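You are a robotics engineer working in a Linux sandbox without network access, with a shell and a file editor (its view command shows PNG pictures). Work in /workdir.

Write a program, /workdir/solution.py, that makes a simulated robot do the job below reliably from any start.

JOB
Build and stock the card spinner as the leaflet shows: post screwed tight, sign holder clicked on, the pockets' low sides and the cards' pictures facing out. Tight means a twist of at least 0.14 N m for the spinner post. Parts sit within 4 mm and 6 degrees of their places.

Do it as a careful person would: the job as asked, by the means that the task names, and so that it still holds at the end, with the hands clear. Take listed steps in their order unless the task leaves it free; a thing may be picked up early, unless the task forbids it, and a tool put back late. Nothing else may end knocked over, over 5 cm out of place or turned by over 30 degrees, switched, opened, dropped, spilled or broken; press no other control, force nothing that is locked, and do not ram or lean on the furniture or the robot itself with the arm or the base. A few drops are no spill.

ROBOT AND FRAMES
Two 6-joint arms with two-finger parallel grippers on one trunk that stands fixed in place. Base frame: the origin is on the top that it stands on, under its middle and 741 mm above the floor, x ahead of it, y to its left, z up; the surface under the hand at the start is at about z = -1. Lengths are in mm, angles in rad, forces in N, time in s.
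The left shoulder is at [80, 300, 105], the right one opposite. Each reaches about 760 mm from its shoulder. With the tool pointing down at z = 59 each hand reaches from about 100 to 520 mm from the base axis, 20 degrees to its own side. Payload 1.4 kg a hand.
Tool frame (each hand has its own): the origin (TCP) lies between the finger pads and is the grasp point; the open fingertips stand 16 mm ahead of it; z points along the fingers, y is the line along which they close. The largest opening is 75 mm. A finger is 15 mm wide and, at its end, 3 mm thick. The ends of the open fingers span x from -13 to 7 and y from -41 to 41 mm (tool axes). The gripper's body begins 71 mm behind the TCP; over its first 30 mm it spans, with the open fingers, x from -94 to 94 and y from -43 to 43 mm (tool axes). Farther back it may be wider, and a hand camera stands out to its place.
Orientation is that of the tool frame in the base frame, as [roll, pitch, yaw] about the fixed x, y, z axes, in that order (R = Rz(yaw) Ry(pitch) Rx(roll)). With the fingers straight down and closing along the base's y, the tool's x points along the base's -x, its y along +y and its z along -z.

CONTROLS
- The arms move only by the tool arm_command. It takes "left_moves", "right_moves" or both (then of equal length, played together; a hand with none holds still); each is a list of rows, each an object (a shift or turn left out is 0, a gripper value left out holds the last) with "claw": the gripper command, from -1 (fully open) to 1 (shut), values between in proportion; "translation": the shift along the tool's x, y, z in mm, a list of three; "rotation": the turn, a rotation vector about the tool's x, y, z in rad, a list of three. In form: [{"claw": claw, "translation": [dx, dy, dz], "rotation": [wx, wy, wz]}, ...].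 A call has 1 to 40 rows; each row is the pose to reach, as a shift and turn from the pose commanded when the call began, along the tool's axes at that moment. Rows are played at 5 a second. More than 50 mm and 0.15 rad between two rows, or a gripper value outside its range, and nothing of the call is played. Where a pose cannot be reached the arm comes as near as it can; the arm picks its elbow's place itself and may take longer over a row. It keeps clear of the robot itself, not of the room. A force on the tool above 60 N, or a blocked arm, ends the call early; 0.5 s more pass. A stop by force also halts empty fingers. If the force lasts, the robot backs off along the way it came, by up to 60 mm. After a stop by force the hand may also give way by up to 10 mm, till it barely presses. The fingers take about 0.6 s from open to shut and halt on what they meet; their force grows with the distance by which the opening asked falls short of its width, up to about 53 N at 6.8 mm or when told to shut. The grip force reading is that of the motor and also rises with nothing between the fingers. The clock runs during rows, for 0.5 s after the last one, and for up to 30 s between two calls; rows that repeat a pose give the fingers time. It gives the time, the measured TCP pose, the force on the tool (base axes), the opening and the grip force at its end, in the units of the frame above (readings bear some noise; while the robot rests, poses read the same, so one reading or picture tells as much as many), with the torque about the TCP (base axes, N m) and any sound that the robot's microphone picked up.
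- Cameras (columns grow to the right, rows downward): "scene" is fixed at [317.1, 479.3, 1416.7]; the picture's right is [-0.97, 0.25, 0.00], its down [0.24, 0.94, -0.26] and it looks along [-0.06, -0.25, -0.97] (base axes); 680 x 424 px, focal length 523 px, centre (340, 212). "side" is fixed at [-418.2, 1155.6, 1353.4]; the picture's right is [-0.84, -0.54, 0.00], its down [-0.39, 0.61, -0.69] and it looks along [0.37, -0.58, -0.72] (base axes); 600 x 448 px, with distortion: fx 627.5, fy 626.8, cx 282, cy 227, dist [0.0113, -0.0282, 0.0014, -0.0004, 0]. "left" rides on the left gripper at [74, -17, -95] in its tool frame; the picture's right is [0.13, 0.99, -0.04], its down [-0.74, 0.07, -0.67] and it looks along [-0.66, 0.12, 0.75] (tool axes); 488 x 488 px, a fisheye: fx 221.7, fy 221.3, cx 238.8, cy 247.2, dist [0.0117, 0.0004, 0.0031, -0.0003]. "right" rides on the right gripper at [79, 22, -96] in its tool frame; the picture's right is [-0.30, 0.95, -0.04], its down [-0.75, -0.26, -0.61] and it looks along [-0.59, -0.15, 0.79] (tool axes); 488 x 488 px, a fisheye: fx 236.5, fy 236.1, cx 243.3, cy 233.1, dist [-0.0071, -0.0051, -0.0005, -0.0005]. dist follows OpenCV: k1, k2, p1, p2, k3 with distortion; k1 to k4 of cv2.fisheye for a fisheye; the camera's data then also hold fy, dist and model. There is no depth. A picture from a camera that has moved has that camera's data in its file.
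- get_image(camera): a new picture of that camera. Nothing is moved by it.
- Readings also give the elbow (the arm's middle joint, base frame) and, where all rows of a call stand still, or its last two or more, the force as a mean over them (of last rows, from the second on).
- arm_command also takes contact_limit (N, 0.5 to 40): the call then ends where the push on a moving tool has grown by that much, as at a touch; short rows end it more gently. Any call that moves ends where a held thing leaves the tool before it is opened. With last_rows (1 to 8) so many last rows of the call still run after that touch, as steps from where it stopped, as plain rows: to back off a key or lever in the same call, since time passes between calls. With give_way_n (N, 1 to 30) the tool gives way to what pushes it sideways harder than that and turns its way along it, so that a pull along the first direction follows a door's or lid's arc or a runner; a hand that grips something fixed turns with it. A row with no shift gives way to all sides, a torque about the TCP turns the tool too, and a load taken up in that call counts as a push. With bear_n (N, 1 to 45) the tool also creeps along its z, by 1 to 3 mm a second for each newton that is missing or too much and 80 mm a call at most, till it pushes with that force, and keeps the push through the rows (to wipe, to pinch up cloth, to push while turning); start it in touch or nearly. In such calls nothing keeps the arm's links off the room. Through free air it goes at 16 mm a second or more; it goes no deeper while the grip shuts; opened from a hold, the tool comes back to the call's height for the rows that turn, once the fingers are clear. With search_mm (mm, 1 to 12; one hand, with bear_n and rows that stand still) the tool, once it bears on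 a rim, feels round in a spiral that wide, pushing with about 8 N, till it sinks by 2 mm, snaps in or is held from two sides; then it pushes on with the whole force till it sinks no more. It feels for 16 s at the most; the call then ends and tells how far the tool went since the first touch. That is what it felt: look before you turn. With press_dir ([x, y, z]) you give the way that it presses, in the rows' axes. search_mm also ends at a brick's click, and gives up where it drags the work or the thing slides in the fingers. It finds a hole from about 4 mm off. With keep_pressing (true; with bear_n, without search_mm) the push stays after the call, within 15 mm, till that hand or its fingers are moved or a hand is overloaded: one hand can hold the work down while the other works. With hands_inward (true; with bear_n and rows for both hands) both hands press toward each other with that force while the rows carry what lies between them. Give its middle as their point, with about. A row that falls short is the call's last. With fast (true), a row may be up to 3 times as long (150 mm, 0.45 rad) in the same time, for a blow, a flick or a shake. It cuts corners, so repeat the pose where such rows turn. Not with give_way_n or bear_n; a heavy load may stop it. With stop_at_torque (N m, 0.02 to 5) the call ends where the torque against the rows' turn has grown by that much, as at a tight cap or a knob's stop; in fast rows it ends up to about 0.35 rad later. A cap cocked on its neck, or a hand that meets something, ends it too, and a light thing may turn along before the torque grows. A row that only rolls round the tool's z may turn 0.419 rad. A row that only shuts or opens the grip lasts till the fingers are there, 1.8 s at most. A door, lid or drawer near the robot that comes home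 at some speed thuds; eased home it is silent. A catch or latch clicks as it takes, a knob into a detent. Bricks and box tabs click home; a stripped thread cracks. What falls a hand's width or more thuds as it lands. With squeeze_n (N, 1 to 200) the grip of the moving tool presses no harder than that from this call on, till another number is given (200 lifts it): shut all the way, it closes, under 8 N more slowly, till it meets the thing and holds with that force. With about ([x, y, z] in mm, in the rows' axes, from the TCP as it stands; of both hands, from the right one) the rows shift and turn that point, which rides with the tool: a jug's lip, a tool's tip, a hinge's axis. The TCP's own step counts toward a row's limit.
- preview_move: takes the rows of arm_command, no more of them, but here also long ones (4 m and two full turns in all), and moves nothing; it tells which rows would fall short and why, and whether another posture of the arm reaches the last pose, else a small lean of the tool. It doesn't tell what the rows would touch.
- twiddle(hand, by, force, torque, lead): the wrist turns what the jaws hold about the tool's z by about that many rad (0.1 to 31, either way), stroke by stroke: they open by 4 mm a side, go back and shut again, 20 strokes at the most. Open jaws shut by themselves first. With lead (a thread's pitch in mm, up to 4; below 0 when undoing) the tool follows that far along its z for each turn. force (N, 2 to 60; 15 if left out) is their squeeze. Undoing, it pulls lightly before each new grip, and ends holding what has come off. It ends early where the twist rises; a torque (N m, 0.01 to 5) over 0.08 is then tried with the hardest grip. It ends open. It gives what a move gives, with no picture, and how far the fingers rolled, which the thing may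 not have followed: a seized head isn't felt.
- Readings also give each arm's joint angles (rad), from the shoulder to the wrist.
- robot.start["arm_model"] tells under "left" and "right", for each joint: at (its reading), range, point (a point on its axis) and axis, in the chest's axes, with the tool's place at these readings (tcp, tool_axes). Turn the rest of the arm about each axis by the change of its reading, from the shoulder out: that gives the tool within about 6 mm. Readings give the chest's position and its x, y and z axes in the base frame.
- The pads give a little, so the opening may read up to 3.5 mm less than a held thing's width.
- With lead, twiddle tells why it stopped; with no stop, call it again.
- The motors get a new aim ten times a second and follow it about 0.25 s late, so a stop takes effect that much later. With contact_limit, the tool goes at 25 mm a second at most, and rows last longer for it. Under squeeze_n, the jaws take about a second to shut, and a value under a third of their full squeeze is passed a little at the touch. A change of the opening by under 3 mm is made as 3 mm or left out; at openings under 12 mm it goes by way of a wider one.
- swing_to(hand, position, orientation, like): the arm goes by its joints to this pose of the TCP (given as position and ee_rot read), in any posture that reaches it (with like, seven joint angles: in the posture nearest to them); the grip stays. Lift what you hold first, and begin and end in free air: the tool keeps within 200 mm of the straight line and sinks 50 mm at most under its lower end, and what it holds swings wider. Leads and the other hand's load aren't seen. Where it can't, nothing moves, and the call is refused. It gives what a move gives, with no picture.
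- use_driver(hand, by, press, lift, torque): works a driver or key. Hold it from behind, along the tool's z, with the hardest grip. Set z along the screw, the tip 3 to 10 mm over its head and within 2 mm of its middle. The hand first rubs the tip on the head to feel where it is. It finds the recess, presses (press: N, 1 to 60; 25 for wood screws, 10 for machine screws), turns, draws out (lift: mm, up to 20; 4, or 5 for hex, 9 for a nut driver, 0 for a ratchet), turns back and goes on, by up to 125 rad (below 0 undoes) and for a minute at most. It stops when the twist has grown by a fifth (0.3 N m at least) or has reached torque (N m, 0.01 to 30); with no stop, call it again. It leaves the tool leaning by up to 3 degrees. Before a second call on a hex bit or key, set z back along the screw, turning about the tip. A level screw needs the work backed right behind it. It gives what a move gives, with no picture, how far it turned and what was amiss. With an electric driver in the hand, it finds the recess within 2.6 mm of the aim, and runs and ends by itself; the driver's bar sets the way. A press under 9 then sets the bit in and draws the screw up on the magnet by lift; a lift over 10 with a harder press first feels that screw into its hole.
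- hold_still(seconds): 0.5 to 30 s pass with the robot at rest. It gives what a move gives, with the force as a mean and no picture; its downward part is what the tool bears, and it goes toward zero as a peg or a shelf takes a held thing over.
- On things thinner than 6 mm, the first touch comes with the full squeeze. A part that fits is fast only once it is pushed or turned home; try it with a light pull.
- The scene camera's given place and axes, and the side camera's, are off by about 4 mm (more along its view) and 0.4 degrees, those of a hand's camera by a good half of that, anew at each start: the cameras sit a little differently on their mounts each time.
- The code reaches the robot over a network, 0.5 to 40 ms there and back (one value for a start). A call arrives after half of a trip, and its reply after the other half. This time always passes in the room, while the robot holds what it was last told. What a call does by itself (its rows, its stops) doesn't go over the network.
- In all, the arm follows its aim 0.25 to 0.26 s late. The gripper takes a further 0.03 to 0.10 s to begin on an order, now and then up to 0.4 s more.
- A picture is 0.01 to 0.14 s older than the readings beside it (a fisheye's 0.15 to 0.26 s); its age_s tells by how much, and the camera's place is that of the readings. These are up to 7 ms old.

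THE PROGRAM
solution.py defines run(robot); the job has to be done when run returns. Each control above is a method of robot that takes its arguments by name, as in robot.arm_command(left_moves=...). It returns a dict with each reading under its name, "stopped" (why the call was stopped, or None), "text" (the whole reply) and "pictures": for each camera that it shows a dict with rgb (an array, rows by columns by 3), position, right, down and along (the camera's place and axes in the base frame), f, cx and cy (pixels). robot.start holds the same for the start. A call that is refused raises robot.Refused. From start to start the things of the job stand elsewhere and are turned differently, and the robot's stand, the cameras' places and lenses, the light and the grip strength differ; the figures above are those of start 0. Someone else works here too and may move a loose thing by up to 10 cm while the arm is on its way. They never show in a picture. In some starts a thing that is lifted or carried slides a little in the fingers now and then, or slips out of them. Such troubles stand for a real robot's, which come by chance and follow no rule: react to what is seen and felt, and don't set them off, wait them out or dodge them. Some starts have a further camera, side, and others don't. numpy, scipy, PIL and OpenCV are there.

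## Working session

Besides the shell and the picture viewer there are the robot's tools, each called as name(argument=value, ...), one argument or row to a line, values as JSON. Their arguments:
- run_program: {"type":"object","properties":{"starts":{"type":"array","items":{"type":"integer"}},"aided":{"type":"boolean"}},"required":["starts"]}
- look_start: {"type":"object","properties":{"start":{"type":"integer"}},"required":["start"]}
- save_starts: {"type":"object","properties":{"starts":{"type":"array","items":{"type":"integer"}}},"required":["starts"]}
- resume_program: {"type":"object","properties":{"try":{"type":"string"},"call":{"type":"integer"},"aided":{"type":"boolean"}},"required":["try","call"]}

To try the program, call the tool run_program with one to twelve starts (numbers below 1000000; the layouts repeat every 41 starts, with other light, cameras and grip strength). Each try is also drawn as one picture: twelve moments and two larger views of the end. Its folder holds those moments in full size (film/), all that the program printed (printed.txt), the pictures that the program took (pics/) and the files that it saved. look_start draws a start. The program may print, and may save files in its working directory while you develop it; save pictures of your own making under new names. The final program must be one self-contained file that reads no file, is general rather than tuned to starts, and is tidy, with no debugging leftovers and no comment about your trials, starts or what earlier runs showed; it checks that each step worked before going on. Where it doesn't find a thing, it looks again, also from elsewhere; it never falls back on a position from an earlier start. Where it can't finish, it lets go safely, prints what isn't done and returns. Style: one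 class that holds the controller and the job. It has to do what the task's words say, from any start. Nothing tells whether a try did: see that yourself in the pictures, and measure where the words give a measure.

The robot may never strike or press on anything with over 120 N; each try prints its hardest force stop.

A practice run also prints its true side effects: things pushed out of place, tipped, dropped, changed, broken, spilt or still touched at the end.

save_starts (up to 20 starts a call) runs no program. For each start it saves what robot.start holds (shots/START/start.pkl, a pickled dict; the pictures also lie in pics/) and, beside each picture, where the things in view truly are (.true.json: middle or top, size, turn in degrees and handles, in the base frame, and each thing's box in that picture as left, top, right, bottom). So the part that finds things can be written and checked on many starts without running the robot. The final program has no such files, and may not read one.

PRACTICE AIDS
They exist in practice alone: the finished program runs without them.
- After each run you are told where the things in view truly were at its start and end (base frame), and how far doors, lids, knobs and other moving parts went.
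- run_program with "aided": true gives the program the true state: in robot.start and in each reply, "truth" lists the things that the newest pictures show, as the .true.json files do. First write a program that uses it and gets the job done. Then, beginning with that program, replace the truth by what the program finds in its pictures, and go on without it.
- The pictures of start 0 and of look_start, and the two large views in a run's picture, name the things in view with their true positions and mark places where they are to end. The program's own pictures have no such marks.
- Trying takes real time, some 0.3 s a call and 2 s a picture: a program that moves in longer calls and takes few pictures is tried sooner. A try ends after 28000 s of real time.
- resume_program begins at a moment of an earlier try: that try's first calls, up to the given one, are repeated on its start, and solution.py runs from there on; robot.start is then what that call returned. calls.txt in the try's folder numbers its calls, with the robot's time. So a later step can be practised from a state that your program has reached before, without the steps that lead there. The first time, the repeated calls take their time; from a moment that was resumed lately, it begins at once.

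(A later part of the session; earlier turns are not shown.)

```bash
cd /workdir && cat src/n_ctrl.py src/o_plan.py
```

```text
# ---------------------------------------------------------------------------- the robot and its job

OPEN, HOVER = 75.0, 6.0
TOP_MIDDLE, TOP_EXTENT = (300, 0), (330, 820)    # the part of the top that the hands reach
# Rounds of places, off the middle of a seat, at which a part is tried.
SEARCH = 1.5 * np.array([[(0, 0), (0, 1), (0, -1)], [(0, 0), (1, 0), (-1, 0)], [(0, 0), (1, 1), (-1, -1)],
                         [(0, 0), (1, -1), (-1, 1)], [(0, 2), (0, -2), (2, 0)]])
TIGHT = 0.24    # N m: well above the twist that is asked, for the reading is rough
MOST_GIVE = 0.4    # rad: how far a motor may lag behind its aim
CLICKS = {"snap", "click"}
MISHAPS = 4    # how many are put right in one step of the job before it is given up
REST = np.array([0.0, -0.35, 0.1, 1.3, 0.0, 0.0])
PARKED = np.array([0.0, -0.55, -0.05, 1.4, 0.0, 0.0])
FIRST = operator.itemgetter(0)
OTHER = {"left": "right", "right": "left"}
MIRROR = {"left": np.ones(6), "right": np.array([-1.0, 1, 1, 1, -1, -1])}
# High postures of the left arm, between the arms' roots, from which it overlooks the top.
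OVERLOOKS = np.array([(-0.6, -0.1, 0.2, 1.4, 0.6, 1.2), (-0.7, 0.1, -0.4, 1.3, -0.2, 1.5),
                      (-0.4, -0.3, 0.4, 0.8, -0.3, 0.6), (0.0, -0.4, 0.3, 1.4, -0.6, -0.6),
                      (0.0, -0.5, 0.2, 1.4, -0.5, -1.1), (-0.4, -0.2, 0.1, 1.3, -0.4, -1.1),
                      (-0.5, 0.2, -0.6, 1.4, -0.2, -1.1), (-0.3, -0.1, 0.1, 1.4, 0.8, -1.5),
                      (-0.4, -0.2, 0.2, 1.4, 0.7, -0.9), REST])


class SpinnerJob:
    """Drives the arms, keeps track of the parts, and builds the spinner."""

    def __init__(self, robot):
        self.robot = robot
        self.arms = {hand: SimpleNamespace(error=arm_error(hand, np.zeros(15)), swing=None, held=None,
                                           load=0.0, bias=np.zeros(3), space=[None])
                     for hand in HANDS}
        self.size, self.floor, self.things, self.heard = 0.94, -5.0, [], set()
        self.kinds, self.rng = kit(self.size), np.random.default_rng(0)
        self.note(robot.start)
        for arm in self.arms.values():
            arm.aim, arm.sent, arm.press = arm.joints, arm.read, 0.0

    # ------------------------------------------------------------------------ moving

    def note(self, reply):
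        """Takes over a reply's readings."""
        self.reply = reply
        self.heard |= {sound for sound in CLICKS if sound in reply.get("text", "").partition("heard:")[2]}
        for hand, arm in self.arms.items():
            arm.read = shift(*reply[hand + "_position"])
            arm.read[:3, :3] = Rotation.from_euler("xyz", reply[hand + "_ee_rot"]).as_matrix()
            arm.joints, arm.gap = solve(hand, arm.read), reply[hand + "_finger_gap"]
            swing = arm.joints[0]
            arm.swing = np.clip(swing if arm.swing is None else arm.swing,
                                swing - FIRST_JOINT_PLAY, swing + FIRST_JOINT_PLAY)

    def sag(self, hand, joints):
        return sag(hand, joints, self.arms[hand].load)

    def bent(self, hand):
        """The joint angles with the play and sag that the motors do not see."""
        arm = self.arms[hand]
        return np.r_[arm.swing, arm.joints[1:]] + self.sag(hand, arm.joints)

    def tool(self, hand):
        """Where the tool truly is."""
        return true_pose(hand, self.bent(hand), self.arms[hand].error)

    def motors(self, hand, tool):
        """The motor angles at which the tool truly has a pose."""
        error = self.arms[hand].error
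        joints = solve(hand, inverse(error.root) @ tool)
        return joints - error.joints - self.sag(hand, joints)

    def play(self, hand, aims, gap=None, press=None, **options):
        """Commands a series of motor angles; tells whether the arm followed to the end.

        The soft joints are aimed so far beyond them that they bear what is held, or press down."""
        arm, steps = self.arms[hand], []
        press = -arm.load if press is None else press
        sent, force = arm.sent, arm.press
        for aim in aims + aims[-1:] * int(abs(press - force) / 3 + 1 - len(aims)):
            force += np.clip(press - force, -3, 3)
            beyond = np.clip(aim + force * give(hand, aim), JOINT_LOW, JOINT_HIGH)
            way = difference(forward(hand, beyond), sent)
            count = int(max(norm(way[:3]) / 49, norm(way[3:]) / 0.147)) + 1
            for _ in range(count):
                sent = nudged(sent, way / count)
                steps.append((aim, sent, force))
        claw = {} if gap is None else {"claw": float(1 - 2 * gap / OPEN)}
        for first in range(0, len(steps), 40):
            vectors = [to_vector(inverse(arm.sent) @ step[1]).tolist() for step in steps[first:first + 40]]
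            rows = [{"translation": vector[:3], "rotation": vector[3:], **claw} for vector in vectors]
            self.note(self.robot.arm_command(**{hand + "_moves": rows}, **options))
            arm.aim, arm.sent, arm.press = steps[first + len(rows) - 1]
            dev_call(self, hand, len(rows))  #D
            if self.reply["stopped"] or "out of reach" in self.reply["text"]:
                self.aim_afresh(hand)
                return False
        return True

    def aim_afresh(self, hand):
        """Makes the present pose the commanded one, from which later rows count."""
        arm = self.arms[hand]
        arm.aim = np.clip(arm.joints, JOINT_LOW, JOINT_HIGH)
        arm.sent, arm.press = forward(hand, arm.aim), 0.0
        angles = Rotation.from_matrix(arm.sent[:3, :3]).as_euler("xyz")
        self.note(self.robot.swing_to(hand=hand, position=arm.sent[:3, 3].tolist(),
                                      orientation=angles.tolist()))
        dev_call(self, hand, 0)  #D

    def follow(self, hand, postures, pace=1.0, **options):
        """Moves by the joints through postures, easing in and out."""
        aims, start = [], self.arms[hand].aim
        for goal in postures:
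            poses = [forward(hand, joints) for joints in np.linspace(start, goal, 9)]
            steps = np.array([difference(*pair) for pair in zip(poses, poses[1:])])
            rows = 8 * max(norm(steps[:, :3]).max() / 45, norm(steps[:, 3:]).max() / 0.135) / pace
            aims += [start + (goal - start) * part for part in eased(rows)]
            start = goal
        return self.play(hand, aims, **options)

    def glide(self, hand, tools, speed=50.0, **options):
        """Moves the tool along straight lines through poses."""
        arm, aims = self.arms[hand], []
        start = forward(hand, arm.aim)
        for tool in tools:
            joints = self.motors(hand, shift(*arm.bias) @ tool)
            if joint_room(joints) < -0.1:
                raise RuntimeError("a pose is out of reach")
            way = difference(forward(hand, joints), start)
            rows = max(5 * norm(way[:3]) / speed, norm(way[3:]) / 0.1)
            aims += [solve(hand, nudged(start, way * part)) for part in eased(rows)]
            start = nudged(start, way)
        return self.play(hand, aims, **options)

    def settle(self, hand, tool, point, tolerance=0.5, stroke=4.0):
        """Brings a point of the tool's frame to its place. Each try comes from above, so that the
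        joints' friction leaves the same miss, and the next one allows for it."""
        arm = self.arms[hand]
        for attempt in range(7):
            miss = apply(tool, point) - apply(self.tool(hand), point)
            if attempt: DEV.miss.append(miss.round(1))  #D
            if attempt:
                if norm(miss * [1, 1, 0.4]) < tolerance:
                    break
                arm.bias = np.clip(arm.bias + miss * (1.0 if attempt == 1 else 0.7), -8, 8)
            self.glide(hand, [shift(z=stroke) @ tool, tool], 30)
        plog('   settle', *DEV.miss, 'bias', self.arms[hand].bias.round(1)); DEV.miss = []  #D

    def move_fingers(self, hand, gap, squeeze=200):
        self.play(hand, [self.arms[hand].aim] * 4, gap, press=0, squeeze_n=squeeze)

    # ------------------------------------------------------------------------ looking

    def look(self, hand):
        """A view through a hand's camera, once the arm has come to rest."""
        before = self.tool(hand)  #D
        self.note(self.robot.hold_still(seconds=0.5))
        DEV.log.append(('look', hand, self.arms[hand].aim.copy(), self.arms[hand].joints.copy(), {k: v for k, v in self.reply.items() if k not in ('pictures', 'truth')}, difference(self.tool(hand), before)))  #D
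        picture = self.robot.get_image(camera=hand)["pictures"][hand]
        view = SimpleNamespace(hand=hand, rgb=np.array(picture["rgb"]), lens=lens_of(picture),
                               mount=inverse(self.arms[hand].read) @ camera_pose(picture),
                               joints=self.bent(hand),
                               stance={each: (self.bent(each), self.arms[each].gap) for each in HANDS})
        dev_view(self, view)  #D
        return self.situate(prepare(view))

    def situate(self, view):
        """Works out where a view was taken from, and where the arms were."""
        arm = self.arms[view.hand]
        arm.mount = nudged(view.mount, arm.error.mount)
        view.pose = true_pose(view.hand, view.joints, arm.error) @ arm.mount
        pads = itertools.product((-20, -15, -10), view.stance[view.hand][1] * np.array([-0.5, 0.5]),
                                 (-25, -30, -35, -40))
        view.finger_pixels = project(view.lens, apply(inverse(arm.mount), list(pads)))
        view.robot = []
        for hand, (joints, gap) in view.stance.items():
            error = self.arms[hand].error
            view.robot += arm_bodies(hand, joints + error.joints, gap, error.root)
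        return view

    def calibrate(self, views):
        """Finds the arms' errors from views, and the places of the room that these show."""
        matches = match_views(views)
        errors = calibrate(views, matches)
        for hand in HANDS:
            self.arms[hand].error = errors[hand]
            plog(hand, errors[hand].joints / DEG, errors[hand].root[:3, 3], errors[hand].mount[:3], len(matches[0]))  #D
        for view in views:
            self.situate(view)
        return point_cloud(views, matches)

    def overlook(self):
        """Raises both hands and takes views of the whole top."""
        for hand, arm in self.arms.items():
            raised = solve(hand, nudged(arm.read, np.r_[0, 0, 45, -0.14 * chain(hand, arm.joints)[1][1]]))
            self.follow(hand, [np.minimum(raised, JOINT_HIGH), np.r_[arm.joints[0], REST[1:]]], gap=OPEN)
        for hand in HANDS:
            self.follow(hand, [REST])
            self.aim_afresh(hand)
        views = []
        for hand in HANDS:
            for posture in OVERLOOKS:
                self.follow(hand, [posture * MIRROR[hand]])
                views.append(self.look(hand))
        return views

    # ------------------------------------------------------------------------ keeping clear

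    def bodies(self, *but):
        return [(thing.kind.shape, thing.pose) for thing in self.things
                if not any(thing is other for other in but)]

    def balls(self, hand, joints, gap):
        """The middles and radii of balls that fill an arm, and of points on what it holds."""
        arm = self.arms[hand]
        bent = joints + self.sag(hand, joints)
        middles, radii = arm_balls(hand, bent + arm.error.joints, gap, arm.mount)
        load = np.zeros((0, 3))
        if arm.held:
            load = apply(true_pose(hand, bent, arm.error) @ arm.in_hand, arm.held.kind.shape.edges[::3, :3])
        return np.vstack([apply(arm.error.root, middles), load]), np.r_[radii, np.zeros(len(load))]

    def space_of(self, hand):
        """The balls that fill a resting arm."""
        arm = self.arms[hand]
        if arm.space[0] is not arm.aim:
            middles, radii = self.balls(hand, arm.aim, OPEN)
            arm.space = arm.aim, middles[(radii > 6) | (radii == 0)], radii[(radii > 6) | (radii == 0)]
        return arm.space[1:]

    def clearance(self, hand, joints, gap=None, touching=()):
        """The least distance from an arm and its load to all else. The fingers and the load may
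        meet the things that they are touching."""
        arm = self.arms[hand]
        middles, radii = self.balls(hand, joints, arm.gap if gap is None else gap)
        bulky = np.arange(len(radii)) < np.count_nonzero(radii) - 2 * len(FINGER_BALLS)
        local = apply(inverse(self.zone.pose), middles[2:])[:, :2]
        others, their_radii = self.space_of(OTHER[hand])
        own = self_clearance(hand, middles, radii)
        if own < 45:    # the robot guards itself too, by its motors' angles
            own = min(own, self_clearance(hand, *arm_balls(hand, joints, OPEN, arm.mount)))
        gaps = [(middles[:, 2] - radii - self.floor - np.where(bulky, 25, -25 if touching else 8))[2:],
                np.minimum(local - self.zone.low, self.zone.high - local).min(1) - radii[2:],
                self.clutter.query(middles, distance_upper_bound=100)[0] - radii - 14,
                (cdist(middles, others) - their_radii).min(1) - radii - 30, own]
        for each in self.things:
            shape, local = each.kind.shape, apply(inverse(each.pose), middles)
            near = norm(local - shape.middle) < shape.reach + radii + 30
            if any(each is touched for touched in touching):
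                near &= bulky
            if each is not arm.held and near.any():
                gaps.append(distance_to(shape, local[near]) - radii[near])
        self.why = int(np.argmin([each.min() for each in gaps]))  #D
        return min(each.min() for each in gaps)

    def route(self, hand, goal):
        """Postures by which an arm gets to a goal, clear of everything."""
        start = self.arms[hand].aim
        ends = [(forward(hand, joints)[:3, 3], self.clearance(hand, joints)) for joints in (start, goal)]

        def clear(a, b, margin):
            count = int(abs(a - b).max() / 0.025) + 2
            for joints in self.rng.permutation(np.linspace(a, b, count)):
                place = forward(hand, joints)[:3, 3]
                need = min([margin] + [min(room, 6) - 2 + norm(place - end) / 10 for end, room in ends])
                if self.clearance(hand, joints) < need:
                    return False
            return True

        def escapes(joints):
            pose = forward(hand, joints)
            ways = [shift(z=up) @ pose @ shift(z=-back) for up, back in ((40, 0), (0, 50), (60, 40), (120, 0))]
            ways = [np.minimum(solve(hand, way), JOINT_HIGH) for way in ways]
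            ways += [joints - [0, lift, bend, 0, 0, 0] for lift, bend in ((0.15, 0.1), (0.3, 0), (0.3, 0.25))]
            ways += [np.r_[joints[0], PARKED[1:4], joints[4:]], np.r_[joints[0], PARKED[1:]]]
            ways += list(joints + self.rng.normal(size=(8, 6)) * 0.2 - [0, 0.2, 0, 0, 0, 0])
            return [way for way in ways if joint_room(way) >= 0]
< truncated lines 278-285 >
...[start, *pair, goal], axis=0)).sum())
            for out, back in pairs:
                if clear(out, back, margin):
                    return [way for way in (out, back) if way is not start and way is not goal] + [goal]
        # Failing that, these ways branch out at random till two of them meet.
        trees = [[ways[:1]] + [[ways[0], way] for way in ways[1:]] for ways in (outs, ins)]
        for side in [0, 1] * 250:
            path = trees[side][self.rng.integers(len(trees[side]))]
            way = path[-1] + self.rng.normal(size=6) * self.rng.choice([0.04, 0.15]) - [0, 0.05, 0, 0, 0, 0]
            if joint_room(way) >= 0 and clear(path[-1], way, 7):
                trees[side].append(path + [way])
                other = min(trees[1 - side], key=lambda each: norm(each[-1] - way))
                if clear(way, other[-1], 7):
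                    return (path + [way] + other[::-1])[::1 - 2 * side][1:]
        return None

    def travel(self, hand, goal, gap=None):
        """Goes to a posture by a clear route; tells whether it got there."""
        arm, postures = self.arms[hand], self.route(hand, goal)
        plog('route', hand, postures and len(postures), goal)  #D
        arm.bias = np.zeros(3)
        return bool(postures) and self.follow(hand, postures, 0.7 if arm.held else 1.0, gap=gap)

    def berth(self, hand):
        """An arm's raised posture, swung as far aside as there is room."""
        postures = [(PARKED + [swing, 0, 0, 0, 0, 0]) * MIRROR[hand] for swing in (0.9, 0.6, 0.3)]
        return next((joints for joints in postures if self.clearance(hand, joints, OPEN) > 28), PARKED)

    def park(self, hand):
        """Takes an arm up and out of the way."""
        berth = self.berth(hand)
        if norm(self.arms[hand].aim - berth) > 0.05:
            self.travel(hand, berth)

    # ------------------------------------------------------------------------ finding the parts

    def viewpoints(self, hand, points, distance, bodies, avoid=(), height=0.8):
        """Postures from which a hand's camera sees points, the best first: near the distance and
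        the height (an angle), and from other directions than the eyes to avoid."""
        target, mount, options = np.mean(points, 0), self.arms[hand].mount, []
        lows, highs = (0.8, -np.pi, 0.2, -0.6, -0.2, -0.9), (2.4, np.pi, 1.45, 0.6, 0.25, 0.9)
        for far, yaw, rise, pan, tilt, roll in self.rng.uniform(lows, highs, (2500, 6)):
            look = hand_pose(target, yaw, np.pi / 2 - rise) @ shift(z=-far * distance)
            tool = look @ turn(2, roll) @ turn(0, 0.6 * pan) @ turn(1, 0.22 + tilt) @ shift(*-mount[:3, 3])
            joints = self.motors(hand, tool)
            if joint_room(joints) > 0.02:
                apart = min([1.1] + [norm(unit(eye - target) + look[:3, 2]) for eye in avoid])
                options.append((abs(np.log(far)) + 0.5 * abs(rise - height) - apart, joints, look[:3, 3]))
        other = self.arms[OTHER[hand]]
        bodies = bodies + arm_bodies(OTHER[hand], other.aim + other.error.joints, other.gap, other.error.root)
        clear = ((cost + 2 * hidden(points, eye, bodies).mean(), joints)
                 for cost, joints, eye in sorted(options, key=FIRST) if self.clearance(hand, joints, OPEN) > 30)
        return [joints for _, joints in sorted(itertools.islice(clear, 80), key=FIRST)]

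    def aim_camera(self, hand, points, distance, bodies=(), avoid=(), height=0.8):
        """Moves a hand's camera to see points; tells whether it could."""
        postures = self.viewpoints(hand, points, distance, list(bodies), avoid, height)
        return any(self.travel(hand, joints, OPEN) for joints in postures[:3])

    def views_around(self, hand, place, count, distance=230):
        views = []
        for _ in range(count):
            if self.aim_camera(hand, place[None], distance, avoid=[view.pose[:3, 3] for view in views]):
                views.append(self.look(hand))
        return views

    def nearer_hand(self, place):
        return min(HANDS, key=lambda hand: norm(place - ARM_ROOT[hand]))

    def seek(self, kind, views, bodies, centre, extent, growth=0.0):
        """The fit of the likeliest thing of a kind around a place, if the views show one."""
        best, best_score, turning = None, 0.17, 0.08 * (len(kind.yaws) * len(kind.attitudes) > 1)
        for pose, response in likely_poses(views, kind, bodies, centre, extent):
            for attitude in kind.attitudes if 0.75 * np.sqrt(response) > best_score else ():
                leaning = 0.07 * (lean(attitude) > DEG)
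                found = fit(views, kind.shape, pose @ attitude, [3, 3, 5, leaning, leaning, turning, growth], bodies, pose)
                score = found.share * np.sqrt(response) * (1 - leaning)
                if score > best_score and found.share > 0.3:
                    best, best_score = found, score
        plog('seek', kind.name, best and (best.pose[:3, 3], round(heading(best.pose) / DEG), round(lean(best.pose) / DEG), round(float(best.share), 2)), best_score)  #D
        return best

    def discover(self, name, views, beside=None, growth=0.0):
        """Adds the thing of a kind that the views show, beside another thing or else anywhere;
        takes further views if they show none."""
        areas = [(beside.pose[:3, 3], (200, 200))] if beside else []
        for attempt in range(3):
            for area in areas + [(np.r_[TOP_MIDDLE, self.floor + 4], TOP_EXTENT)]:
                if found := self.seek(self.kinds[name], views, self.bodies(), *area, growth):
                    self.resize(found.growth)
                    return self.add(name, righted(found.pose))
            for hand in HANDS:
                for posture in OVERLOOKS[attempt::3]:
                    self.follow(hand, [REST, (0.7 * posture + 0.3 * REST) * MIRROR[hand]])
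                    views.append(self.look(hand))
                self.follow(hand, [REST])
        raise RuntimeError(f"the {name} was not found")

    def add(self, name, pose, on=None):
        self.things.append(SimpleNamespace(kind=self.kinds[name], pose=pose, on=on, home=False))
        return self.things[-1]

    def resize(self, growth):
        if abs(growth) > 1e-4:
            self.size *= 1 + growth
            self.kinds = kit(self.size)
            for thing in self.things:
                thing.kind = self.kinds[thing.kind.name]

    def relocate(self, thing, pose):
        """Gives a thing a new pose; what sits on it goes along."""
        for other in self.things:
            if other.on is thing:
                self.relocate(other, pose @ inverse(thing.pose) @ other.pose)
        thing.pose = pose

    def measure(self, thing, views, spread, poses=None, pivot=None):
        """The best fit of a thing in the nearest views, starting from its pose or from several."""
        views = sorted(views, key=lambda view: norm(view.pose[:3, 3] - thing.pose[:3, 3]))[:14]
        found = [fit(views, thing.kind.shape, pose, spread, self.bodies(thing), pivot)
                 for pose in poses or [thing.pose]]
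        dev_fit(self, thing, views, spread, found, pivot)  #D
        return max(found, key=lambda each: each.share)

    def mark_bounds(self, cloud):
        """Notes the clutter around the parts, and the zone that the arms keep to, clear of walls."""
        cloud = cloud[cloud[:, 2] > self.floor + 28]
        for shape, pose in self.bodies():
            cloud = cloud[distance_to(shape, apply(inverse(pose), cloud)) > 22]
        self.clutter = KDTree(cloud)
        back = inverse(self.rack.pose)
        corners = np.vstack([apply(back @ pose, shape.corners) for shape, pose in self.bodies()])[:, :2]
        arms = np.vstack([apply(back, self.balls(hand, joints, OPEN)[0][:LINK_BALLS])
                          for hand in HANDS for joints in (REST, PARKED)])[:, :2]
        self.zone = SimpleNamespace(pose=self.rack.pose,
                                    low=np.minimum(corners.min(0) - [400, 290], arms.min(0) - 95),
                                    high=np.maximum(corners.max(0) + [200, 290], arms.max(0) + 95))

    def level(self, views):
        """Rights the frame that the arms are calibrated in, till most things stand upright in it,
        and measures them afresh. Gives that turn."""
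        for thing in self.things:
            thing.pose = self.measure(thing, views, [3, 3, 3, 0.02, 0.02, 0.02, 0]).pose
        up = unit(np.median([thing.pose[:3, 2] for thing in self.things], 0))
        righting = nudged(self.foot.pose, np.r_[0, 0, 0, np.cross(up, UP)]) @ inverse(self.foot.pose)
        plog('LEVEL', *[thing.pose[:2, 2] / DEG for thing in self.things])  #D
        for arm in self.arms.values():
            arm.error.root = righting @ arm.error.root
        for view in views:
            self.situate(view)
        for thing in self.things:
            thing.pose = righted(righting @ thing.pose)
            thing.pose = self.measure(thing, views, [1.5, 1.5, 1.5, 0, 0, 0.01, 0]).pose
        return righting

    def survey(self):
        """Calibrates the arms and finds all the parts, first from afar and then from near by."""
        views = self.overlook()
        cloud = self.calibrate(views)
        self.turntable = self.discover("turntable", views, growth=0.04)
        self.foot = self.discover("foot", views)
        self.floor = self.foot.pose[2, 3]
        self.rack = self.discover("full rack", views)
        if (inverse(self.rack.pose) @ self.foot.pose)[1, 3] < 0:    # its cards stand away from the foot
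            self.rack.pose = self.rack.pose @ turn(2, np.pi)
        self.post = self.discover("post", views)
        self.mark_bounds(cloud)
        sights = [self.post.pose[:3, 3], self.foot.pose[:3, 3], apply(self.rack.pose, [0, CARD_ROW / 2, 0])]
        self.floor += 70    # till the low parts are known too
        for hand in HANDS:
            for place in sights:
                far = norm(place - ARM_ROOT[hand])
                count = 3 if hand == self.nearer_hand(place) else 2 if far < 650 else 1
                views += self.views_around(hand, place + 40 * UP, count)
            self.park(hand)
        cloud = self.calibrate(views)
        self.resize(self.measure(self.turntable, views, [3, 3, 3, 0.01, 0.01, 0.02, 0.01]).growth)
        cloud = apply(self.level(views), cloud)
        self.floor = self.foot.pose[2, 3]
        self.holder, self.bearing, self.sign = (self.discover(name, views, self.post)
                                                for name in ("holder", "bearing", "sign"))
        self.board = SimpleNamespace(kind=SimpleNamespace(name="board"), pose=self.turntable.pose, on=None)
        self.take_stock(views)
        self.mark_bounds(cloud)

    def take_stock(self, views):
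        """Measures each pocket and card in the rack, and which way it faces."""
        self.rack.kind = self.kinds["rack"]
        self.pockets, self.cards = (
            [self.add(name, self.rack.pose @ shift(*self.size * np.array([x, y, RACK])), self.rack)
             for x in RACK_PLACES] for name, y in (("pocket", 0), ("card", CARD_ROW)))
        for card in self.cards * 2:
            stand = upright(card.pose[:3, 3], heading(self.rack.pose))
            leans = [stand @ turn(1, angle * DEG) for angle in (-4, 0, 4)]
            card.pose = self.measure(card, views, [1, 1, 0.3, 0, 0.02, 0.01, 0], leans).pose
        for pocket in self.pockets:
            ways = [pocket.pose, pocket.pose @ turn(2, np.pi)]
            pocket.pose = self.measure(pocket, views, [0.7, 0.7, 0.3, 0, 0, 0.01, 0], ways).pose
        for card in self.cards:
            self.find_picture(card, views)

    def find_picture(self, card, views):
        """Turns a card's pose so that it faces the way that its printed side does."""
        across, up = np.meshgrid(np.linspace(-24, 24, 33), np.linspace(CARD - 31, CARD - 5, 19))
        patch, votes = apply(card.pose, self.size * np.dstack([0 * up, across, up])), 0.0
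        for view in views:
            way = view.pose[:3, 3] - patch.mean((0, 1))
            facing = unit(way) @ card.pose[:3, 0]
            seen, darkness = print_seen(view, patch, self.bodies(card))
            weight = seen ** 2 * max(0, abs(facing) - 0.15) * (250 / max(norm(way), 200)) ** 4
            votes += weight * np.sign(facing) * np.log(np.clip(darkness / 0.018, 0.4, 4))
        plog('picture', votes)  #D
        card.pose = card.pose @ turn(2, np.pi * (votes < 0))

    def trace(self, thing, views, centre, extent):
        """The fit of a thing, with all that it is joined to, where it was or else around a place."""
        shape, bodies = self.as_one(thing)
        kind = SimpleNamespace(**{**vars(thing.kind), "shape": shape})
        if thing is self.turntable and thing.on:
            kind.attitudes = [turn(2, angle * DEG) for angle in range(0, 360, 18)]
        leaning = 0.04 * (kind.name in ("bearing", "turntable") and not thing.on)
        spread = np.array([4, 4, 4, leaning, leaning, 0.08 * (len(kind.yaws) * len(kind.attitudes) > 1), 0])
        found = [fit(views, shape, thing.pose, spread, bodies)]
        for each in [kind] + [self.kinds["fallen post"]] * (thing is self.post):
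            found += filter(None, [self.seek(each, views, bodies, centre, extent)])
        plog('TRACE', kind.name, np.array([each.share for each in found]))  #D
        best = max(found, key=lambda each: each.share + 0.04 * (each is found[0]))
        return fit(views, shape, best.pose, spread / 2, bodies)

    def find_again(self, root):
        """Looks at a thing on the top from several sides; if it is not there, seeks it all over the top."""
        mark = self.turntable if self.turntable.on is root else max(self.stack(root), key=lambda part: bool(part.kind.colour))
        floor, views = self.floor, []
        height = floor + 4 + mark.pose[2, 3] - root.pose[2, 3]
        for middle, extent in ((mark.pose[:2, 3], (130, 130)), (TOP_MIDDLE, TOP_EXTENT)):
            self.floor += 70    # it may stand anywhere
            for hand in HANDS:
                place = np.r_[middle, height] + [0, np.sign(ARM_ROOT[hand][1]) * (extent[1] - extent[0]) / 2, 40]
                if not self.arms[hand].held:
                    views += self.views_around(hand, place, 3 if hand == self.nearer_hand(place) else 1, 190 + extent[0] / 2)
                    self.park(hand)
                views.append(self.look(hand))
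            self.floor = floor
            found = self.trace(mark, views, np.r_[middle, height], extent)
            plog('FOUND', mark.kind.name, found.share, found.count, (difference(found.pose, mark.pose) * [1, 1, 1, 57, 57, 57]).round(1), dev_err(mark.kind, found.pose, [t for v in views for t in v.truth or []]))  #D
            if found.share > 0.3:
                self.relocate(root, righted(found.pose @ inverse(mark.pose) @ root.pose))
                return
        raise RuntimeError(f"the {root.kind.name} is lost or has fallen over")
```

```bash
cd /workdir && cat src/q_job.py src/r_steps.py src/x_run.py
```

```text
    # ------------------------------------------------------------------------ handling a part

    def root(self, thing):
        return self.root(thing.on) if thing.on else thing

    def as_one(self, thing):
        """The shape, in a thing's frame, of all that it is joined to, and the other bodies."""
        parts = self.stack(self.root(thing))
        return joined([(part.kind.shape, inverse(thing.pose) @ part.pose) for part in parts]), self.bodies(*parts)

    def refit_stack(self, root, views):
        """Measures where the rack or the spinner stands, and how the turntable is turned, in the
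        view that shows it best. Tells whether it is still there."""
        turning = self.turntable.on is root
        base = self.turntable if turning else root
        shape, bodies = self.as_one(base)
        found = [fit([view], shape, base.pose @ turn(2, angle * DEG), [2, 2, 0.3, 0, 0, 0.01 + 0.04 * turning, 0], bodies)
                 for view in views for angle in (range(-32, 33, 8) if turning else [0])]
        shares = np.array([f.share for f in found]).reshape(len(views), -1).max(1)  #D
        found = max(found, key=lambda each: each.share * max(each.count - 70, 0) ** 0.3
                    * (1 - 0.2 * norm(difference(each.pose, base.pose)[3:])))
        plog('stack', [v.call for v in views], shares, found.share, found.count, 'moved', (difference(found.pose, base.pose) * [1, 1, 1, 57, 57, 57])[[0, 1, 2, 5]].round(1), dev_err(base.kind, found.pose))  #D
        if found.count > 80 and found.share > 0.3:
            self.relocate(root, shift(*difference(found.pose, base.pose)[:3]) @ root.pose)
            self.relocate(base, found.pose)
            return True
        return False

    def refit(self, thing, views):
        """Measures a resting thing afresh, unless it is hidden; tells whether it may still be there."""
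        if self.root(thing) is self.foot:
            return self.refit_stack(self.foot, views)
        flat, leaning = len(thing.kind.yaws) > 1 or lean(thing.pose) > 1, thing.kind.name == "card"
        stand = upright(thing.pose[:3, 3], heading(thing.pose))
        found = self.measure(thing, views, [1.2, 1.2, 0.5, 0, 0.03 * leaning, 0.015 * flat, 0], pivot=stand)
        if found.share > 0.2:
            self.relocate(thing, found.pose)
        return found.share > 0.2 or found.count < 30

    def holds(self, hand, kind):
        """Whether the fingers are as far apart as a kind of part is thick."""
        return max(kind.thickness - 4, 1) < self.arms[hand].gap < kind.thickness + 2.5

    def check_hold(self, hand, kind):
        if not self.holds(hand, kind):
            raise RuntimeError(f"the {kind.name} is not between the fingers")

    def take_hold(self, hand, thing, grip):
        """Grips a thing, after a last look at it."""
        arm, kind = self.arms[hand], thing.kind
        clear = inverse(thing.pose) @ self.way_out(hand, kind, thing.pose, grip, [thing])[1]
        if not self.travel(hand, self.motors(hand, thing.pose @ clear), kind.opening):
            raise RuntimeError(f"there is no way to the {kind.name}")
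        if not self.refit(thing, [self.look(hand)]):
            raise RuntimeError(f"the {kind.name} is no longer where it was")
        self.settle(hand, thing.pose @ clear, PAD * UP, 1.5)
        self.glide(hand, [shift(z=4) @ thing.pose @ grip])
        self.settle(hand, thing.pose @ grip, PAD * UP, 0.8)
        self.move_fingers(hand, 0, kind.squeeze)
        self.check_hold(hand, kind)
        slip = to_vector(inverse(self.tool(hand)) @ thing.pose @ grip)
        arm.held, arm.in_hand = thing, to_pose(slip * [1, 0, 1, 0, 1, 0]) @ inverse(grip)

    def lift(self, hand):
        """Lifts a thing that has just been gripped out of its seat."""
        arm, thing = self.arms[hand], self.arms[hand].held
        thing.on, arm.load = None, thing.kind.weight
        self.glide(hand, [shift(z=thing.kind.rise) @ thing.pose @ inverse(arm.in_hand)], 30)
        self.check_hold(hand, thing.kind)

    def anchor(self, seat, views):
        """Makes views agree on where a seat is, and takes its place as the first of them shows it."""
        root, eye = self.root(seat.on), views[0].pose
        if not self.refit_stack(root, views):
            raise RuntimeError(f"the {root.kind.name} is no longer where it was")
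        mouth, (shape, bodies) = seat.on.pose @ seat.pose @ shift(z=seat.depth), self.as_one(seat.on)
        sway = 0.6 + (mouth[2, 3] - root.pose[2, 3] > 150)
        for view, (spread, within) in itertools.product(views, ((2.0, np.inf), (sway, 65))):
            seen = fit([view], shape, seat.on.pose, [spread] * 3 + [0] * 4, bodies, mouth, within)
            plog('  anchor', view.hand, seen.share, seen.count, difference(seat.on.pose, seen.pose)[:3].round(1))  #D
            view.pose = shift(*difference(seat.on.pose, seen.pose)[:3]) @ view.pose
        back = eye @ inverse(views[0].pose)
        self.relocate(root, back @ root.pose)
        for view in views:
            view.pose = back @ view.pose
        plog('stack own', dev_err(seat.on.kind, seat.on.pose), 'anchor')  #D

    def sight_in(self, hand, seat, hands):
        """Measures the pose of a held thing against its seat, by the cameras of some hands. It may
        have slid and turned in the fingers."""
        arm = self.arms[hand]
        thing, views = arm.held, [self.look(each) for each in hands]
        self.check_hold(hand, thing.kind)
        thing.pose, pads = self.tool(hand) @ arm.in_hand, self.tool(hand) @ shift(z=PAD)
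        self.anchor(seat, views)
        if seat.on.kind.name == "pocket":
            seat.on.pose = self.measure(seat.on, views, [0.5, 0.5, 0, 0, 0, 0.015, 0]).pose
        spread = [1.5, 1.0, 1.5, 0.006, 0.025, 0.006 + 0.03 * (thing is self.turntable), 0]
        found = self.measure(thing, views, spread, pivot=pads)
        slides = [shift(z=-drop) @ pads @ turn(1, angle * DEG) @ inverse(pads) @ thing.pose
                  for drop in range(-5, 21, 5) for angle in range(-16, 17, 8)]
        slid = self.measure(thing, views, spread, slides, pads)
        found = slid if slid.share > found.share * (1 + 2 / np.sqrt(found.count + 1)) else found
        if found.share < 0.2:
            raise RuntimeError(f"the {thing.kind.name} cannot be made out in the fingers")
        thing.pose, arm.in_hand = found.pose, inverse(self.tool(hand)) @ found.pose

    def seen_from(self, goal, hand):
        """Where a held thing is, in the frame of its goal."""
        return (inverse(goal) @ self.tool(hand) @ self.arms[hand].in_hand)[:3, 3]

    def line_up(self, hand, seat, hands):
        """Brings a held thing just over the mouth of its seat."""
        arm = self.arms[hand]
        hover = seat.pose @ shift(arm.held.kind.stand_off, 0, seat.depth + HOVER)
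        for _ in range(3):
            self.sight_in(hand, seat, hands)
            miss = difference(arm.held.pose, seat.on.pose @ hover)
            if norm(miss * [1, 1, 0.3, 30, 30, 30]) < 1.2:
                break
            self.settle(hand, seat.on.pose @ hover @ inverse(arm.in_hand), arm.in_hand[:3, 3], 0.6)

    def enter(self, hand, goal, depth):
        """Lowers a held thing in short steps into the mouth of a seat, which begins a depth over
        the goal. Tells whether it got in, and did not come down on the rim."""
        arm, aim = self.arms[hand], depth + HOVER
        mouth = depth - self.size * (STUD - SPINDLE) * arm.held.kind.on_spindle
        grip, inside = inverse(arm.in_hand), max(mouth - 5, 0.55 * mouth)
        self.glide(hand, [goal @ shift(z=aim + 3) @ grip], 30)
        for aim in np.arange(aim, inside - 7, -3):
            self.glide(hand, [goal @ shift(z=aim) @ grip], 20)
            x, y, height = self.seen_from(goal, hand)
            if height - aim > 4.5 or height < inside - 2:
                break
            if aim >= mouth:
                arm.bias = np.clip(arm.bias - 0.5 * goal[:3, :3] @ [x, y, 0], -8, 8)
                DEV.miss = [round(x, 1), round(y, 1)]  #D
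        if height > inside:
            self.play(hand, [arm.aim], press=2 - arm.load)
        plog('PECK', arm.held.kind.name, DEV.miss, self.seen_from(goal, hand).round(1), 'aim', aim, 'mouth', mouth); DEV.miss = []  #D
        return self.seen_from(goal, hand)[2] < inside

    def slide_home(self, hand, goal):
        """Pushes a thing that is in the mouth of its seat down to its goal; tells whether it got there.
        On the spindle it is held lightly, and turned a little where it binds."""
        arm, binds = self.arms[hand], 0
        height, press, on_spindle = self.seen_from(goal, hand)[2], -arm.load, arm.held.kind.on_spindle
        while press < 9:
            lower = goal @ shift(z=max(height - 7, -2)) @ turn(2, 12 * DEG * np.sin(2 * binds))
            self.glide(hand, [lower @ inverse(arm.in_hand)], 20, press=press, **{"squeeze_n": 11} if on_spindle else {})
            before, height = height, self.seen_from(goal, hand)[2]
            if height < 2.5 and press > 2:
                break
            if on_spindle and before - height < 3.5 and height > 4 and binds < 5:
                binds += 1
                plog('ROCK', height, self.seen_from(goal, hand))  #D
            elif before - height < 2 or height < 2.5:
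                press += 2.5
        plog('HOME', self.seen_from(goal, hand).round(1), press)  #D
        return height < 3 + 2 * (arm.held is self.holder)

    def insert(self, hand, seat):
        """Carries a held thing to its seat and puts it in, with the other hand watching."""
        arm, thing = self.arms[hand], self.arms[hand].held
        above = seat.on.pose @ seat.pose @ shift(thing.kind.stand_off, 0, self.headroom(seat))
        if not self.travel(hand, self.motors(hand, above @ inverse(arm.in_hand))):
            raise RuntimeError(f"there is no way for the {thing.kind.name}")
        self.check_hold(hand, thing.kind)
        thing.pose = self.tool(hand) @ arm.in_hand
        if not seat.depth:
            self.settle(hand, shift(z=-6) @ above @ inverse(arm.in_hand), arm.in_hand[:3, 3], 1.5)
            self.slide_home(hand, seat.on.pose @ seat.pose)
            return
        half = min(thing.kind.shape.corners[:, 1].max(), 44) * (thing.kind.name in ("pocket", "card"))
        mouth = apply(seat.on.pose @ seat.pose, [(8, y, seat.depth + 2) for y in (-half, 0, half)])
        eye = (self.tool(hand) @ arm.mount)[:3, 3]
        watching = self.aim_camera(OTHER[hand], mouth, 180, self.bodies(), [eye], 0.4)
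        for places in SEARCH - [thing.kind.stand_off / 5, 0]:
            self.line_up(hand, seat, (hand, OTHER[hand])[:1 + watching])
            for x, y in places:
                goal = seat.on.pose @ seat.pose @ shift(x, y)
                if self.enter(hand, goal, seat.depth) and (self.slide_home(hand, goal) or thing.kind.on_spindle):
                    return
                self.check_hold(hand, thing.kind)
            self.glide(hand, [above @ inverse(arm.in_hand)])
        raise RuntimeError(f"the {thing.kind.name} does not go in")

    def let_go(self, hand):
        """Opens the fingers and draws them clear of the thing that they held."""
        arm = self.arms[hand]
        thing, arm.held, arm.load = arm.held, None, 0.0
        self.play(hand, [arm.aim])
        self.play(hand, [(arm.aim + 2 * arm.joints) / 3])    # so that the hand does not spring when it opens
        pose = self.tool(hand) @ arm.in_hand
        self.move_fingers(hand, thing.kind.opening)
        self.glide(hand, [self.way_out(hand, thing.kind, pose, inverse(arm.in_hand), [thing, thing.on])[1]])

    def is_seated(self, hand, thing, seat):
        """Whether a thing that was let go is all the way down in its seat. If it stands higher, its
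        pose is set right; if it is not there at all, that is an error."""
        views = [self.look(each) for each in (hand, OTHER[hand])]
        if seat.depth:
            self.anchor(seat, views)
        spread, leans = [1.5, 1.5, 2, 0.02, 0.02, 0.02, 0], (0, 3, 6) if thing.kind.name == "card" else [0]
        found = self.measure(thing, views, spread, [thing.pose @ turn(1, angle * DEG) for angle in leans])
        raised = self.measure(thing, views, spread, [thing.pose @ shift(z=height) @ turn(1, angle * DEG)
                                                     for height in np.arange(5, seat.depth + 6, 5) for angle in leans])
        found = raised if raised.share > 1.15 * found.share and raised.count > 0.7 * found.count else found
        height = found.pose[2, 3] - thing.pose[2, 3]
        plog('DONE', thing.kind.name, found.share, found.count, raised.share, (to_vector(inverse(thing.pose) @ found.pose) * [1, 1, 1, 57, 57, 57]).round(1), dev_err(thing.kind, thing.pose), self.heard)  #D
        if found.share < 0.2:
            thing.on = None
            raise RuntimeError(f"the {thing.kind.name} is not in its seat")
        if height > 4:
            thing.pose = found.pose
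        return height <= 4

    # ------------------------------------------------------------------------ the job's steps

    def arc(self, hand, grip):
        """The longest clockwise run of grips, around the post's axis, that a hand can go through."""
        grips = [turn(2, angle * DEG) @ grip for angle in range(0, -360, -6)]
        axis = shift(*self.post.pose[:3, 3])
        free = [self.strain(hand, axis @ each, self.post.kind.opening, [self.post]) < 4 for each in grips]
        runs = itertools.groupby(zip(free * 2, grips * 2), key=lambda pair: pair[0])
        run = max(([each for _, each in pairs] for reached, pairs in runs if reached), key=len, default=[])
        return run[max(0, len(run) // 2 - 15):][:31]

    def screw_on(self, hand):
        """Turns the held post on its stud, stroke by stroke, till the twist shows that it is tight.
        Where the foot turns along before that, the hand presses it down harder. Tells whether it got tight."""
        arm, post, press, strokes, heights = self.arms[hand], self.post, 4.0, [], []
        seated, arc = post.pose[2, 3], self.arc(hand, shift(z=THREAD / 2) @ inverse(arm.in_hand))
        first = int(np.argmin([norm(difference(grip, self.tool(hand))[3:]) for grip in arc]))
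        for _ in range(450 // len(arc)):
            tools = [shift(*post.pose[:3, 3]) @ grip for grip in arc]
            aims = [self.motors(hand, shift(*arm.bias) @ tool) for tool in tools]
            friction = np.median(strokes[1:], 0) if strokes[1:] else np.full(len(arc), np.inf)
            twists, firm = np.zeros(len(arc)), 0
            for end in range(first // 3 * 3 + 3, len(arc), 3):
                self.play(hand, aims[max(first, end - 2):end + 1], press=press)
                twists[end] = self.reply[hand + "_torque"][2]
                firm = firm + (twists[end] - friction[end]) // TIGHT if twists[end] - friction[end] > TIGHT else 0
                if firm >= 2:
                    break
            strokes.append(twists)
            plog('TWIST', press, twists[3::3])  #D
            self.play(hand, [arm.aim], press=0)
            self.move_fingers(hand, post.kind.opening)
            before, views = self.turntable.pose, [self.look(each) for each in HANDS]
            self.refit_stack(self.foot, views)
            heights.append(self.measure(post, views, [0.5, 0.5, 3, 0, 0, 0, 0]).pose[2, 3] - seated)
            plog('STANDING', heights[-1], heights[0] - heights[-1], tr('post'), tr('foot'))  #D
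            if firm >= 2 and heights[-1] < max(heights[0], 0.8 * THREAD) - 0.4 * THREAD:
                return True
            if norm(difference(self.turntable.pose, before)[3:]) > 0.15:
                press = min(press + 6, 16)
            self.play(hand, aims[end::-1], press=0)
            self.settle(hand, shift(*post.pose[:3, 3]) @ arc[0], PAD * UP, 1.6)
            self.move_fingers(hand, 0)
            first = 0
        return False

    def click_on(self, hand):
        """Presses the held holder down, harder and harder, as far as the wrist can in this posture.
        Tells whether it was heard to snap on."""
        arm = self.arms[hand]
        for press in np.arange(6, min(52, MOST_GIVE / abs(give(hand, arm.aim)).max()), 3):
            if self.heard & CLICKS or not self.play(hand, [arm.aim], press=press):
                break
        plog('PRESS', press, self.seen_from(self.holder.pose, hand), self.heard)  #D
        self.play(hand, [arm.aim], press=0)
        return bool(self.heard & CLICKS)

    def make_fast(self, hand):
        """Screws or clicks a held part on, if it has to be; tells whether it is fast."""
        thing = self.arms[hand].held
        if thing is self.post and thing.on is self.foot:
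            return self.screw_on(hand)
        return thing.on is not self.post or self.click_on(hand)

    def spin(self, angle):
        """Turns the turntable toward an angle, by a pocket or a card on it."""
        hand, part, grip, steps = self.plan_spin(angle)
        plog('SPIN', hand, part.kind.name, angle / DEG, steps[-1] / DEG)  #D
        self.take_hold(hand, part, grip)
        grip = inverse(self.turntable.pose) @ self.tool(hand)
        tools = [self.turntable.pose @ turn(2, step) @ grip for step in steps[-1] * eased(1.5 * len(steps))]
        self.play(hand, [self.motors(hand, shift(*self.arms[hand].bias) @ tool) for tool in tools], press=1.5)
        self.relocate(self.turntable, self.turntable.pose @ turn(2, steps[-1]))
        self.let_go(hand)
        self.refit_stack(self.foot, [self.look(hand)])

    def carry_out(self, move):
        """Takes a part to a seat, makes it fast, and checks that it sits there."""
        hand, thing, seat, fast = move.hand, move.thing, move.seat, False
        plog('MOVE', thing.kind.name, hand, move.cost, 'to', seat.on.kind.name, 'pitch', round(np.arctan2(-move.grip[2, 0], -move.grip[2, 2]) / DEG), apply(move.grip, PAD * UP).round(), 'call', DEV.calls, 't', self.reply['time_s'])  #D
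        if not self.arms[hand].held:
            self.take_hold(hand, thing, move.grip)
            self.lift(hand)
        self.heard.clear()
        self.insert(hand, seat)
        for attempt in range(3):
            if attempt:
                self.park_both()
                hand, grip = self.plan_regrip(thing, hand)
                self.take_hold(hand, thing, grip)
                self.slide_home(hand, seat.on.pose @ seat.pose)
            thing.pose, thing.on = seat.on.pose @ seat.pose, seat.on
            if thing is self.post and seat.on is self.foot:
                thing.pose = thing.pose @ shift(z=-self.size * THREAD)
            fast = fast or self.make_fast(hand)
            self.let_go(hand)
            if self.is_seated(hand, thing, seat) and fast:
                thing.home = self.root(thing) is self.foot
                break
        if not seat.depth:
            thing.on = None
        if seat.on.kind.name == "pocket":
            thing.kind = self.kinds["stocked card"]

    def recover(self, thing):
        """After a mishap, takes the arms clear and finds the spinner and a part afresh."""
        for hand, arm in self.arms.items():
            if arm.held and arm.held.on:
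                self.let_go(hand)
            elif not (arm.held and self.holds(hand, arm.held.kind)):
                arm.held, arm.load = None, 0.0
                self.move_fingers(hand, min(arm.gap + 14, OPEN))
        self.park_both()
        self.find_again(self.foot)
        if self.root(thing) is not self.foot and not any(arm.held for arm in self.arms.values()):
            self.find_again(self.root(thing))

    def mount(self, parts):
        """Puts all the parts of one kind on the spinner."""
        mishaps = 0
        while waiting := [part for part in parts if self.root(part) is not self.foot]:
            move = self.next_move(waiting)
            if move.cost == np.inf:
                raise RuntimeError(f"no hand can take the {waiting[0].kind.name} to its place")
            try:
                if move.spin:
                    self.spin(move.spin)
                else:
                    self.carry_out(move)
            except RuntimeError as mishap:
                plog('MISHAP', mishap, 'call', DEV.calls); dev_state(self, 'mishap%d' % DEV.calls)  #D
                mishaps += 1
                if mishaps > MISHAPS:
                    raise
                print(f"Looking again: {mishap}.")
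                self.recover(move.thing)
            self.park_both()
            DEV.n += 1; dev_state(self, '%s%d' % (parts[0].kind.name.split()[-1], len(waiting)) + 's' * bool(move.spin))  #D

    def park_both(self):
        for hand in HANDS * 2:
            if not self.arms[hand].held:
                self.park(hand)

    def steps(self):
        """The leaflet's steps, each with its parts."""
        return {"the bearing on the foot": [self.bearing], "the turntable on the bearing": [self.turntable],
                "the post screwed tight": [self.post], "the pockets in their slots": self.pockets,
                "the cards in the pockets": self.cards, "the holder clicked on": [self.holder],
                "the sign in its holder": [self.sign]}

    def give_up(self):
        """Sets down what a hand still holds, and takes the arms clear."""
        for hand, arm in self.arms.items():
            if arm.held and not arm.held.on and self.holds(hand, arm.held.kind):
                move = self.plan_held(hand, [])
                with contextlib.suppress(RuntimeError):
                    if move.cost < np.inf:
                        self.insert(hand, move.seat)
                pose = self.tool(hand) @ arm.in_hand
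                with contextlib.suppress(RuntimeError):
                    self.slide_home(hand, shift(z=self.floor - pose[2, 3]) @ pose)    # till it rests on something
            if arm.held:
                self.let_go(hand)
        self.park_both()

    def build(self):
        """Goes through the steps, and tells what is not done at the end."""
        try:
            self.park_both()
            for parts in self.steps().values():
                self.mount(parts)
                if not all(part.home for part in parts):
                    raise RuntimeError("a part does not go home")
        except (RuntimeError, self.robot.Refused) as trouble:
            plog(traceback.format_exc()); dev_state(self, 'fail')  #D
            print(f"Stopping: {trouble}.")
            with contextlib.suppress(RuntimeError, self.robot.Refused):
                self.give_up()
        undone = [step for step, parts in self.steps().items() if not all(part.home for part in parts)]
        print(f"Not done: {', '.join(undone)}." if undone else "The spinner is built and stocked.")


def run(robot):
    job = SpinnerJob(robot)
    try:
        job.survey()
    except (RuntimeError, robot.Refused) as trouble:
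        print(f"Nothing is done: {trouble}.")
        return
    job.build()
```

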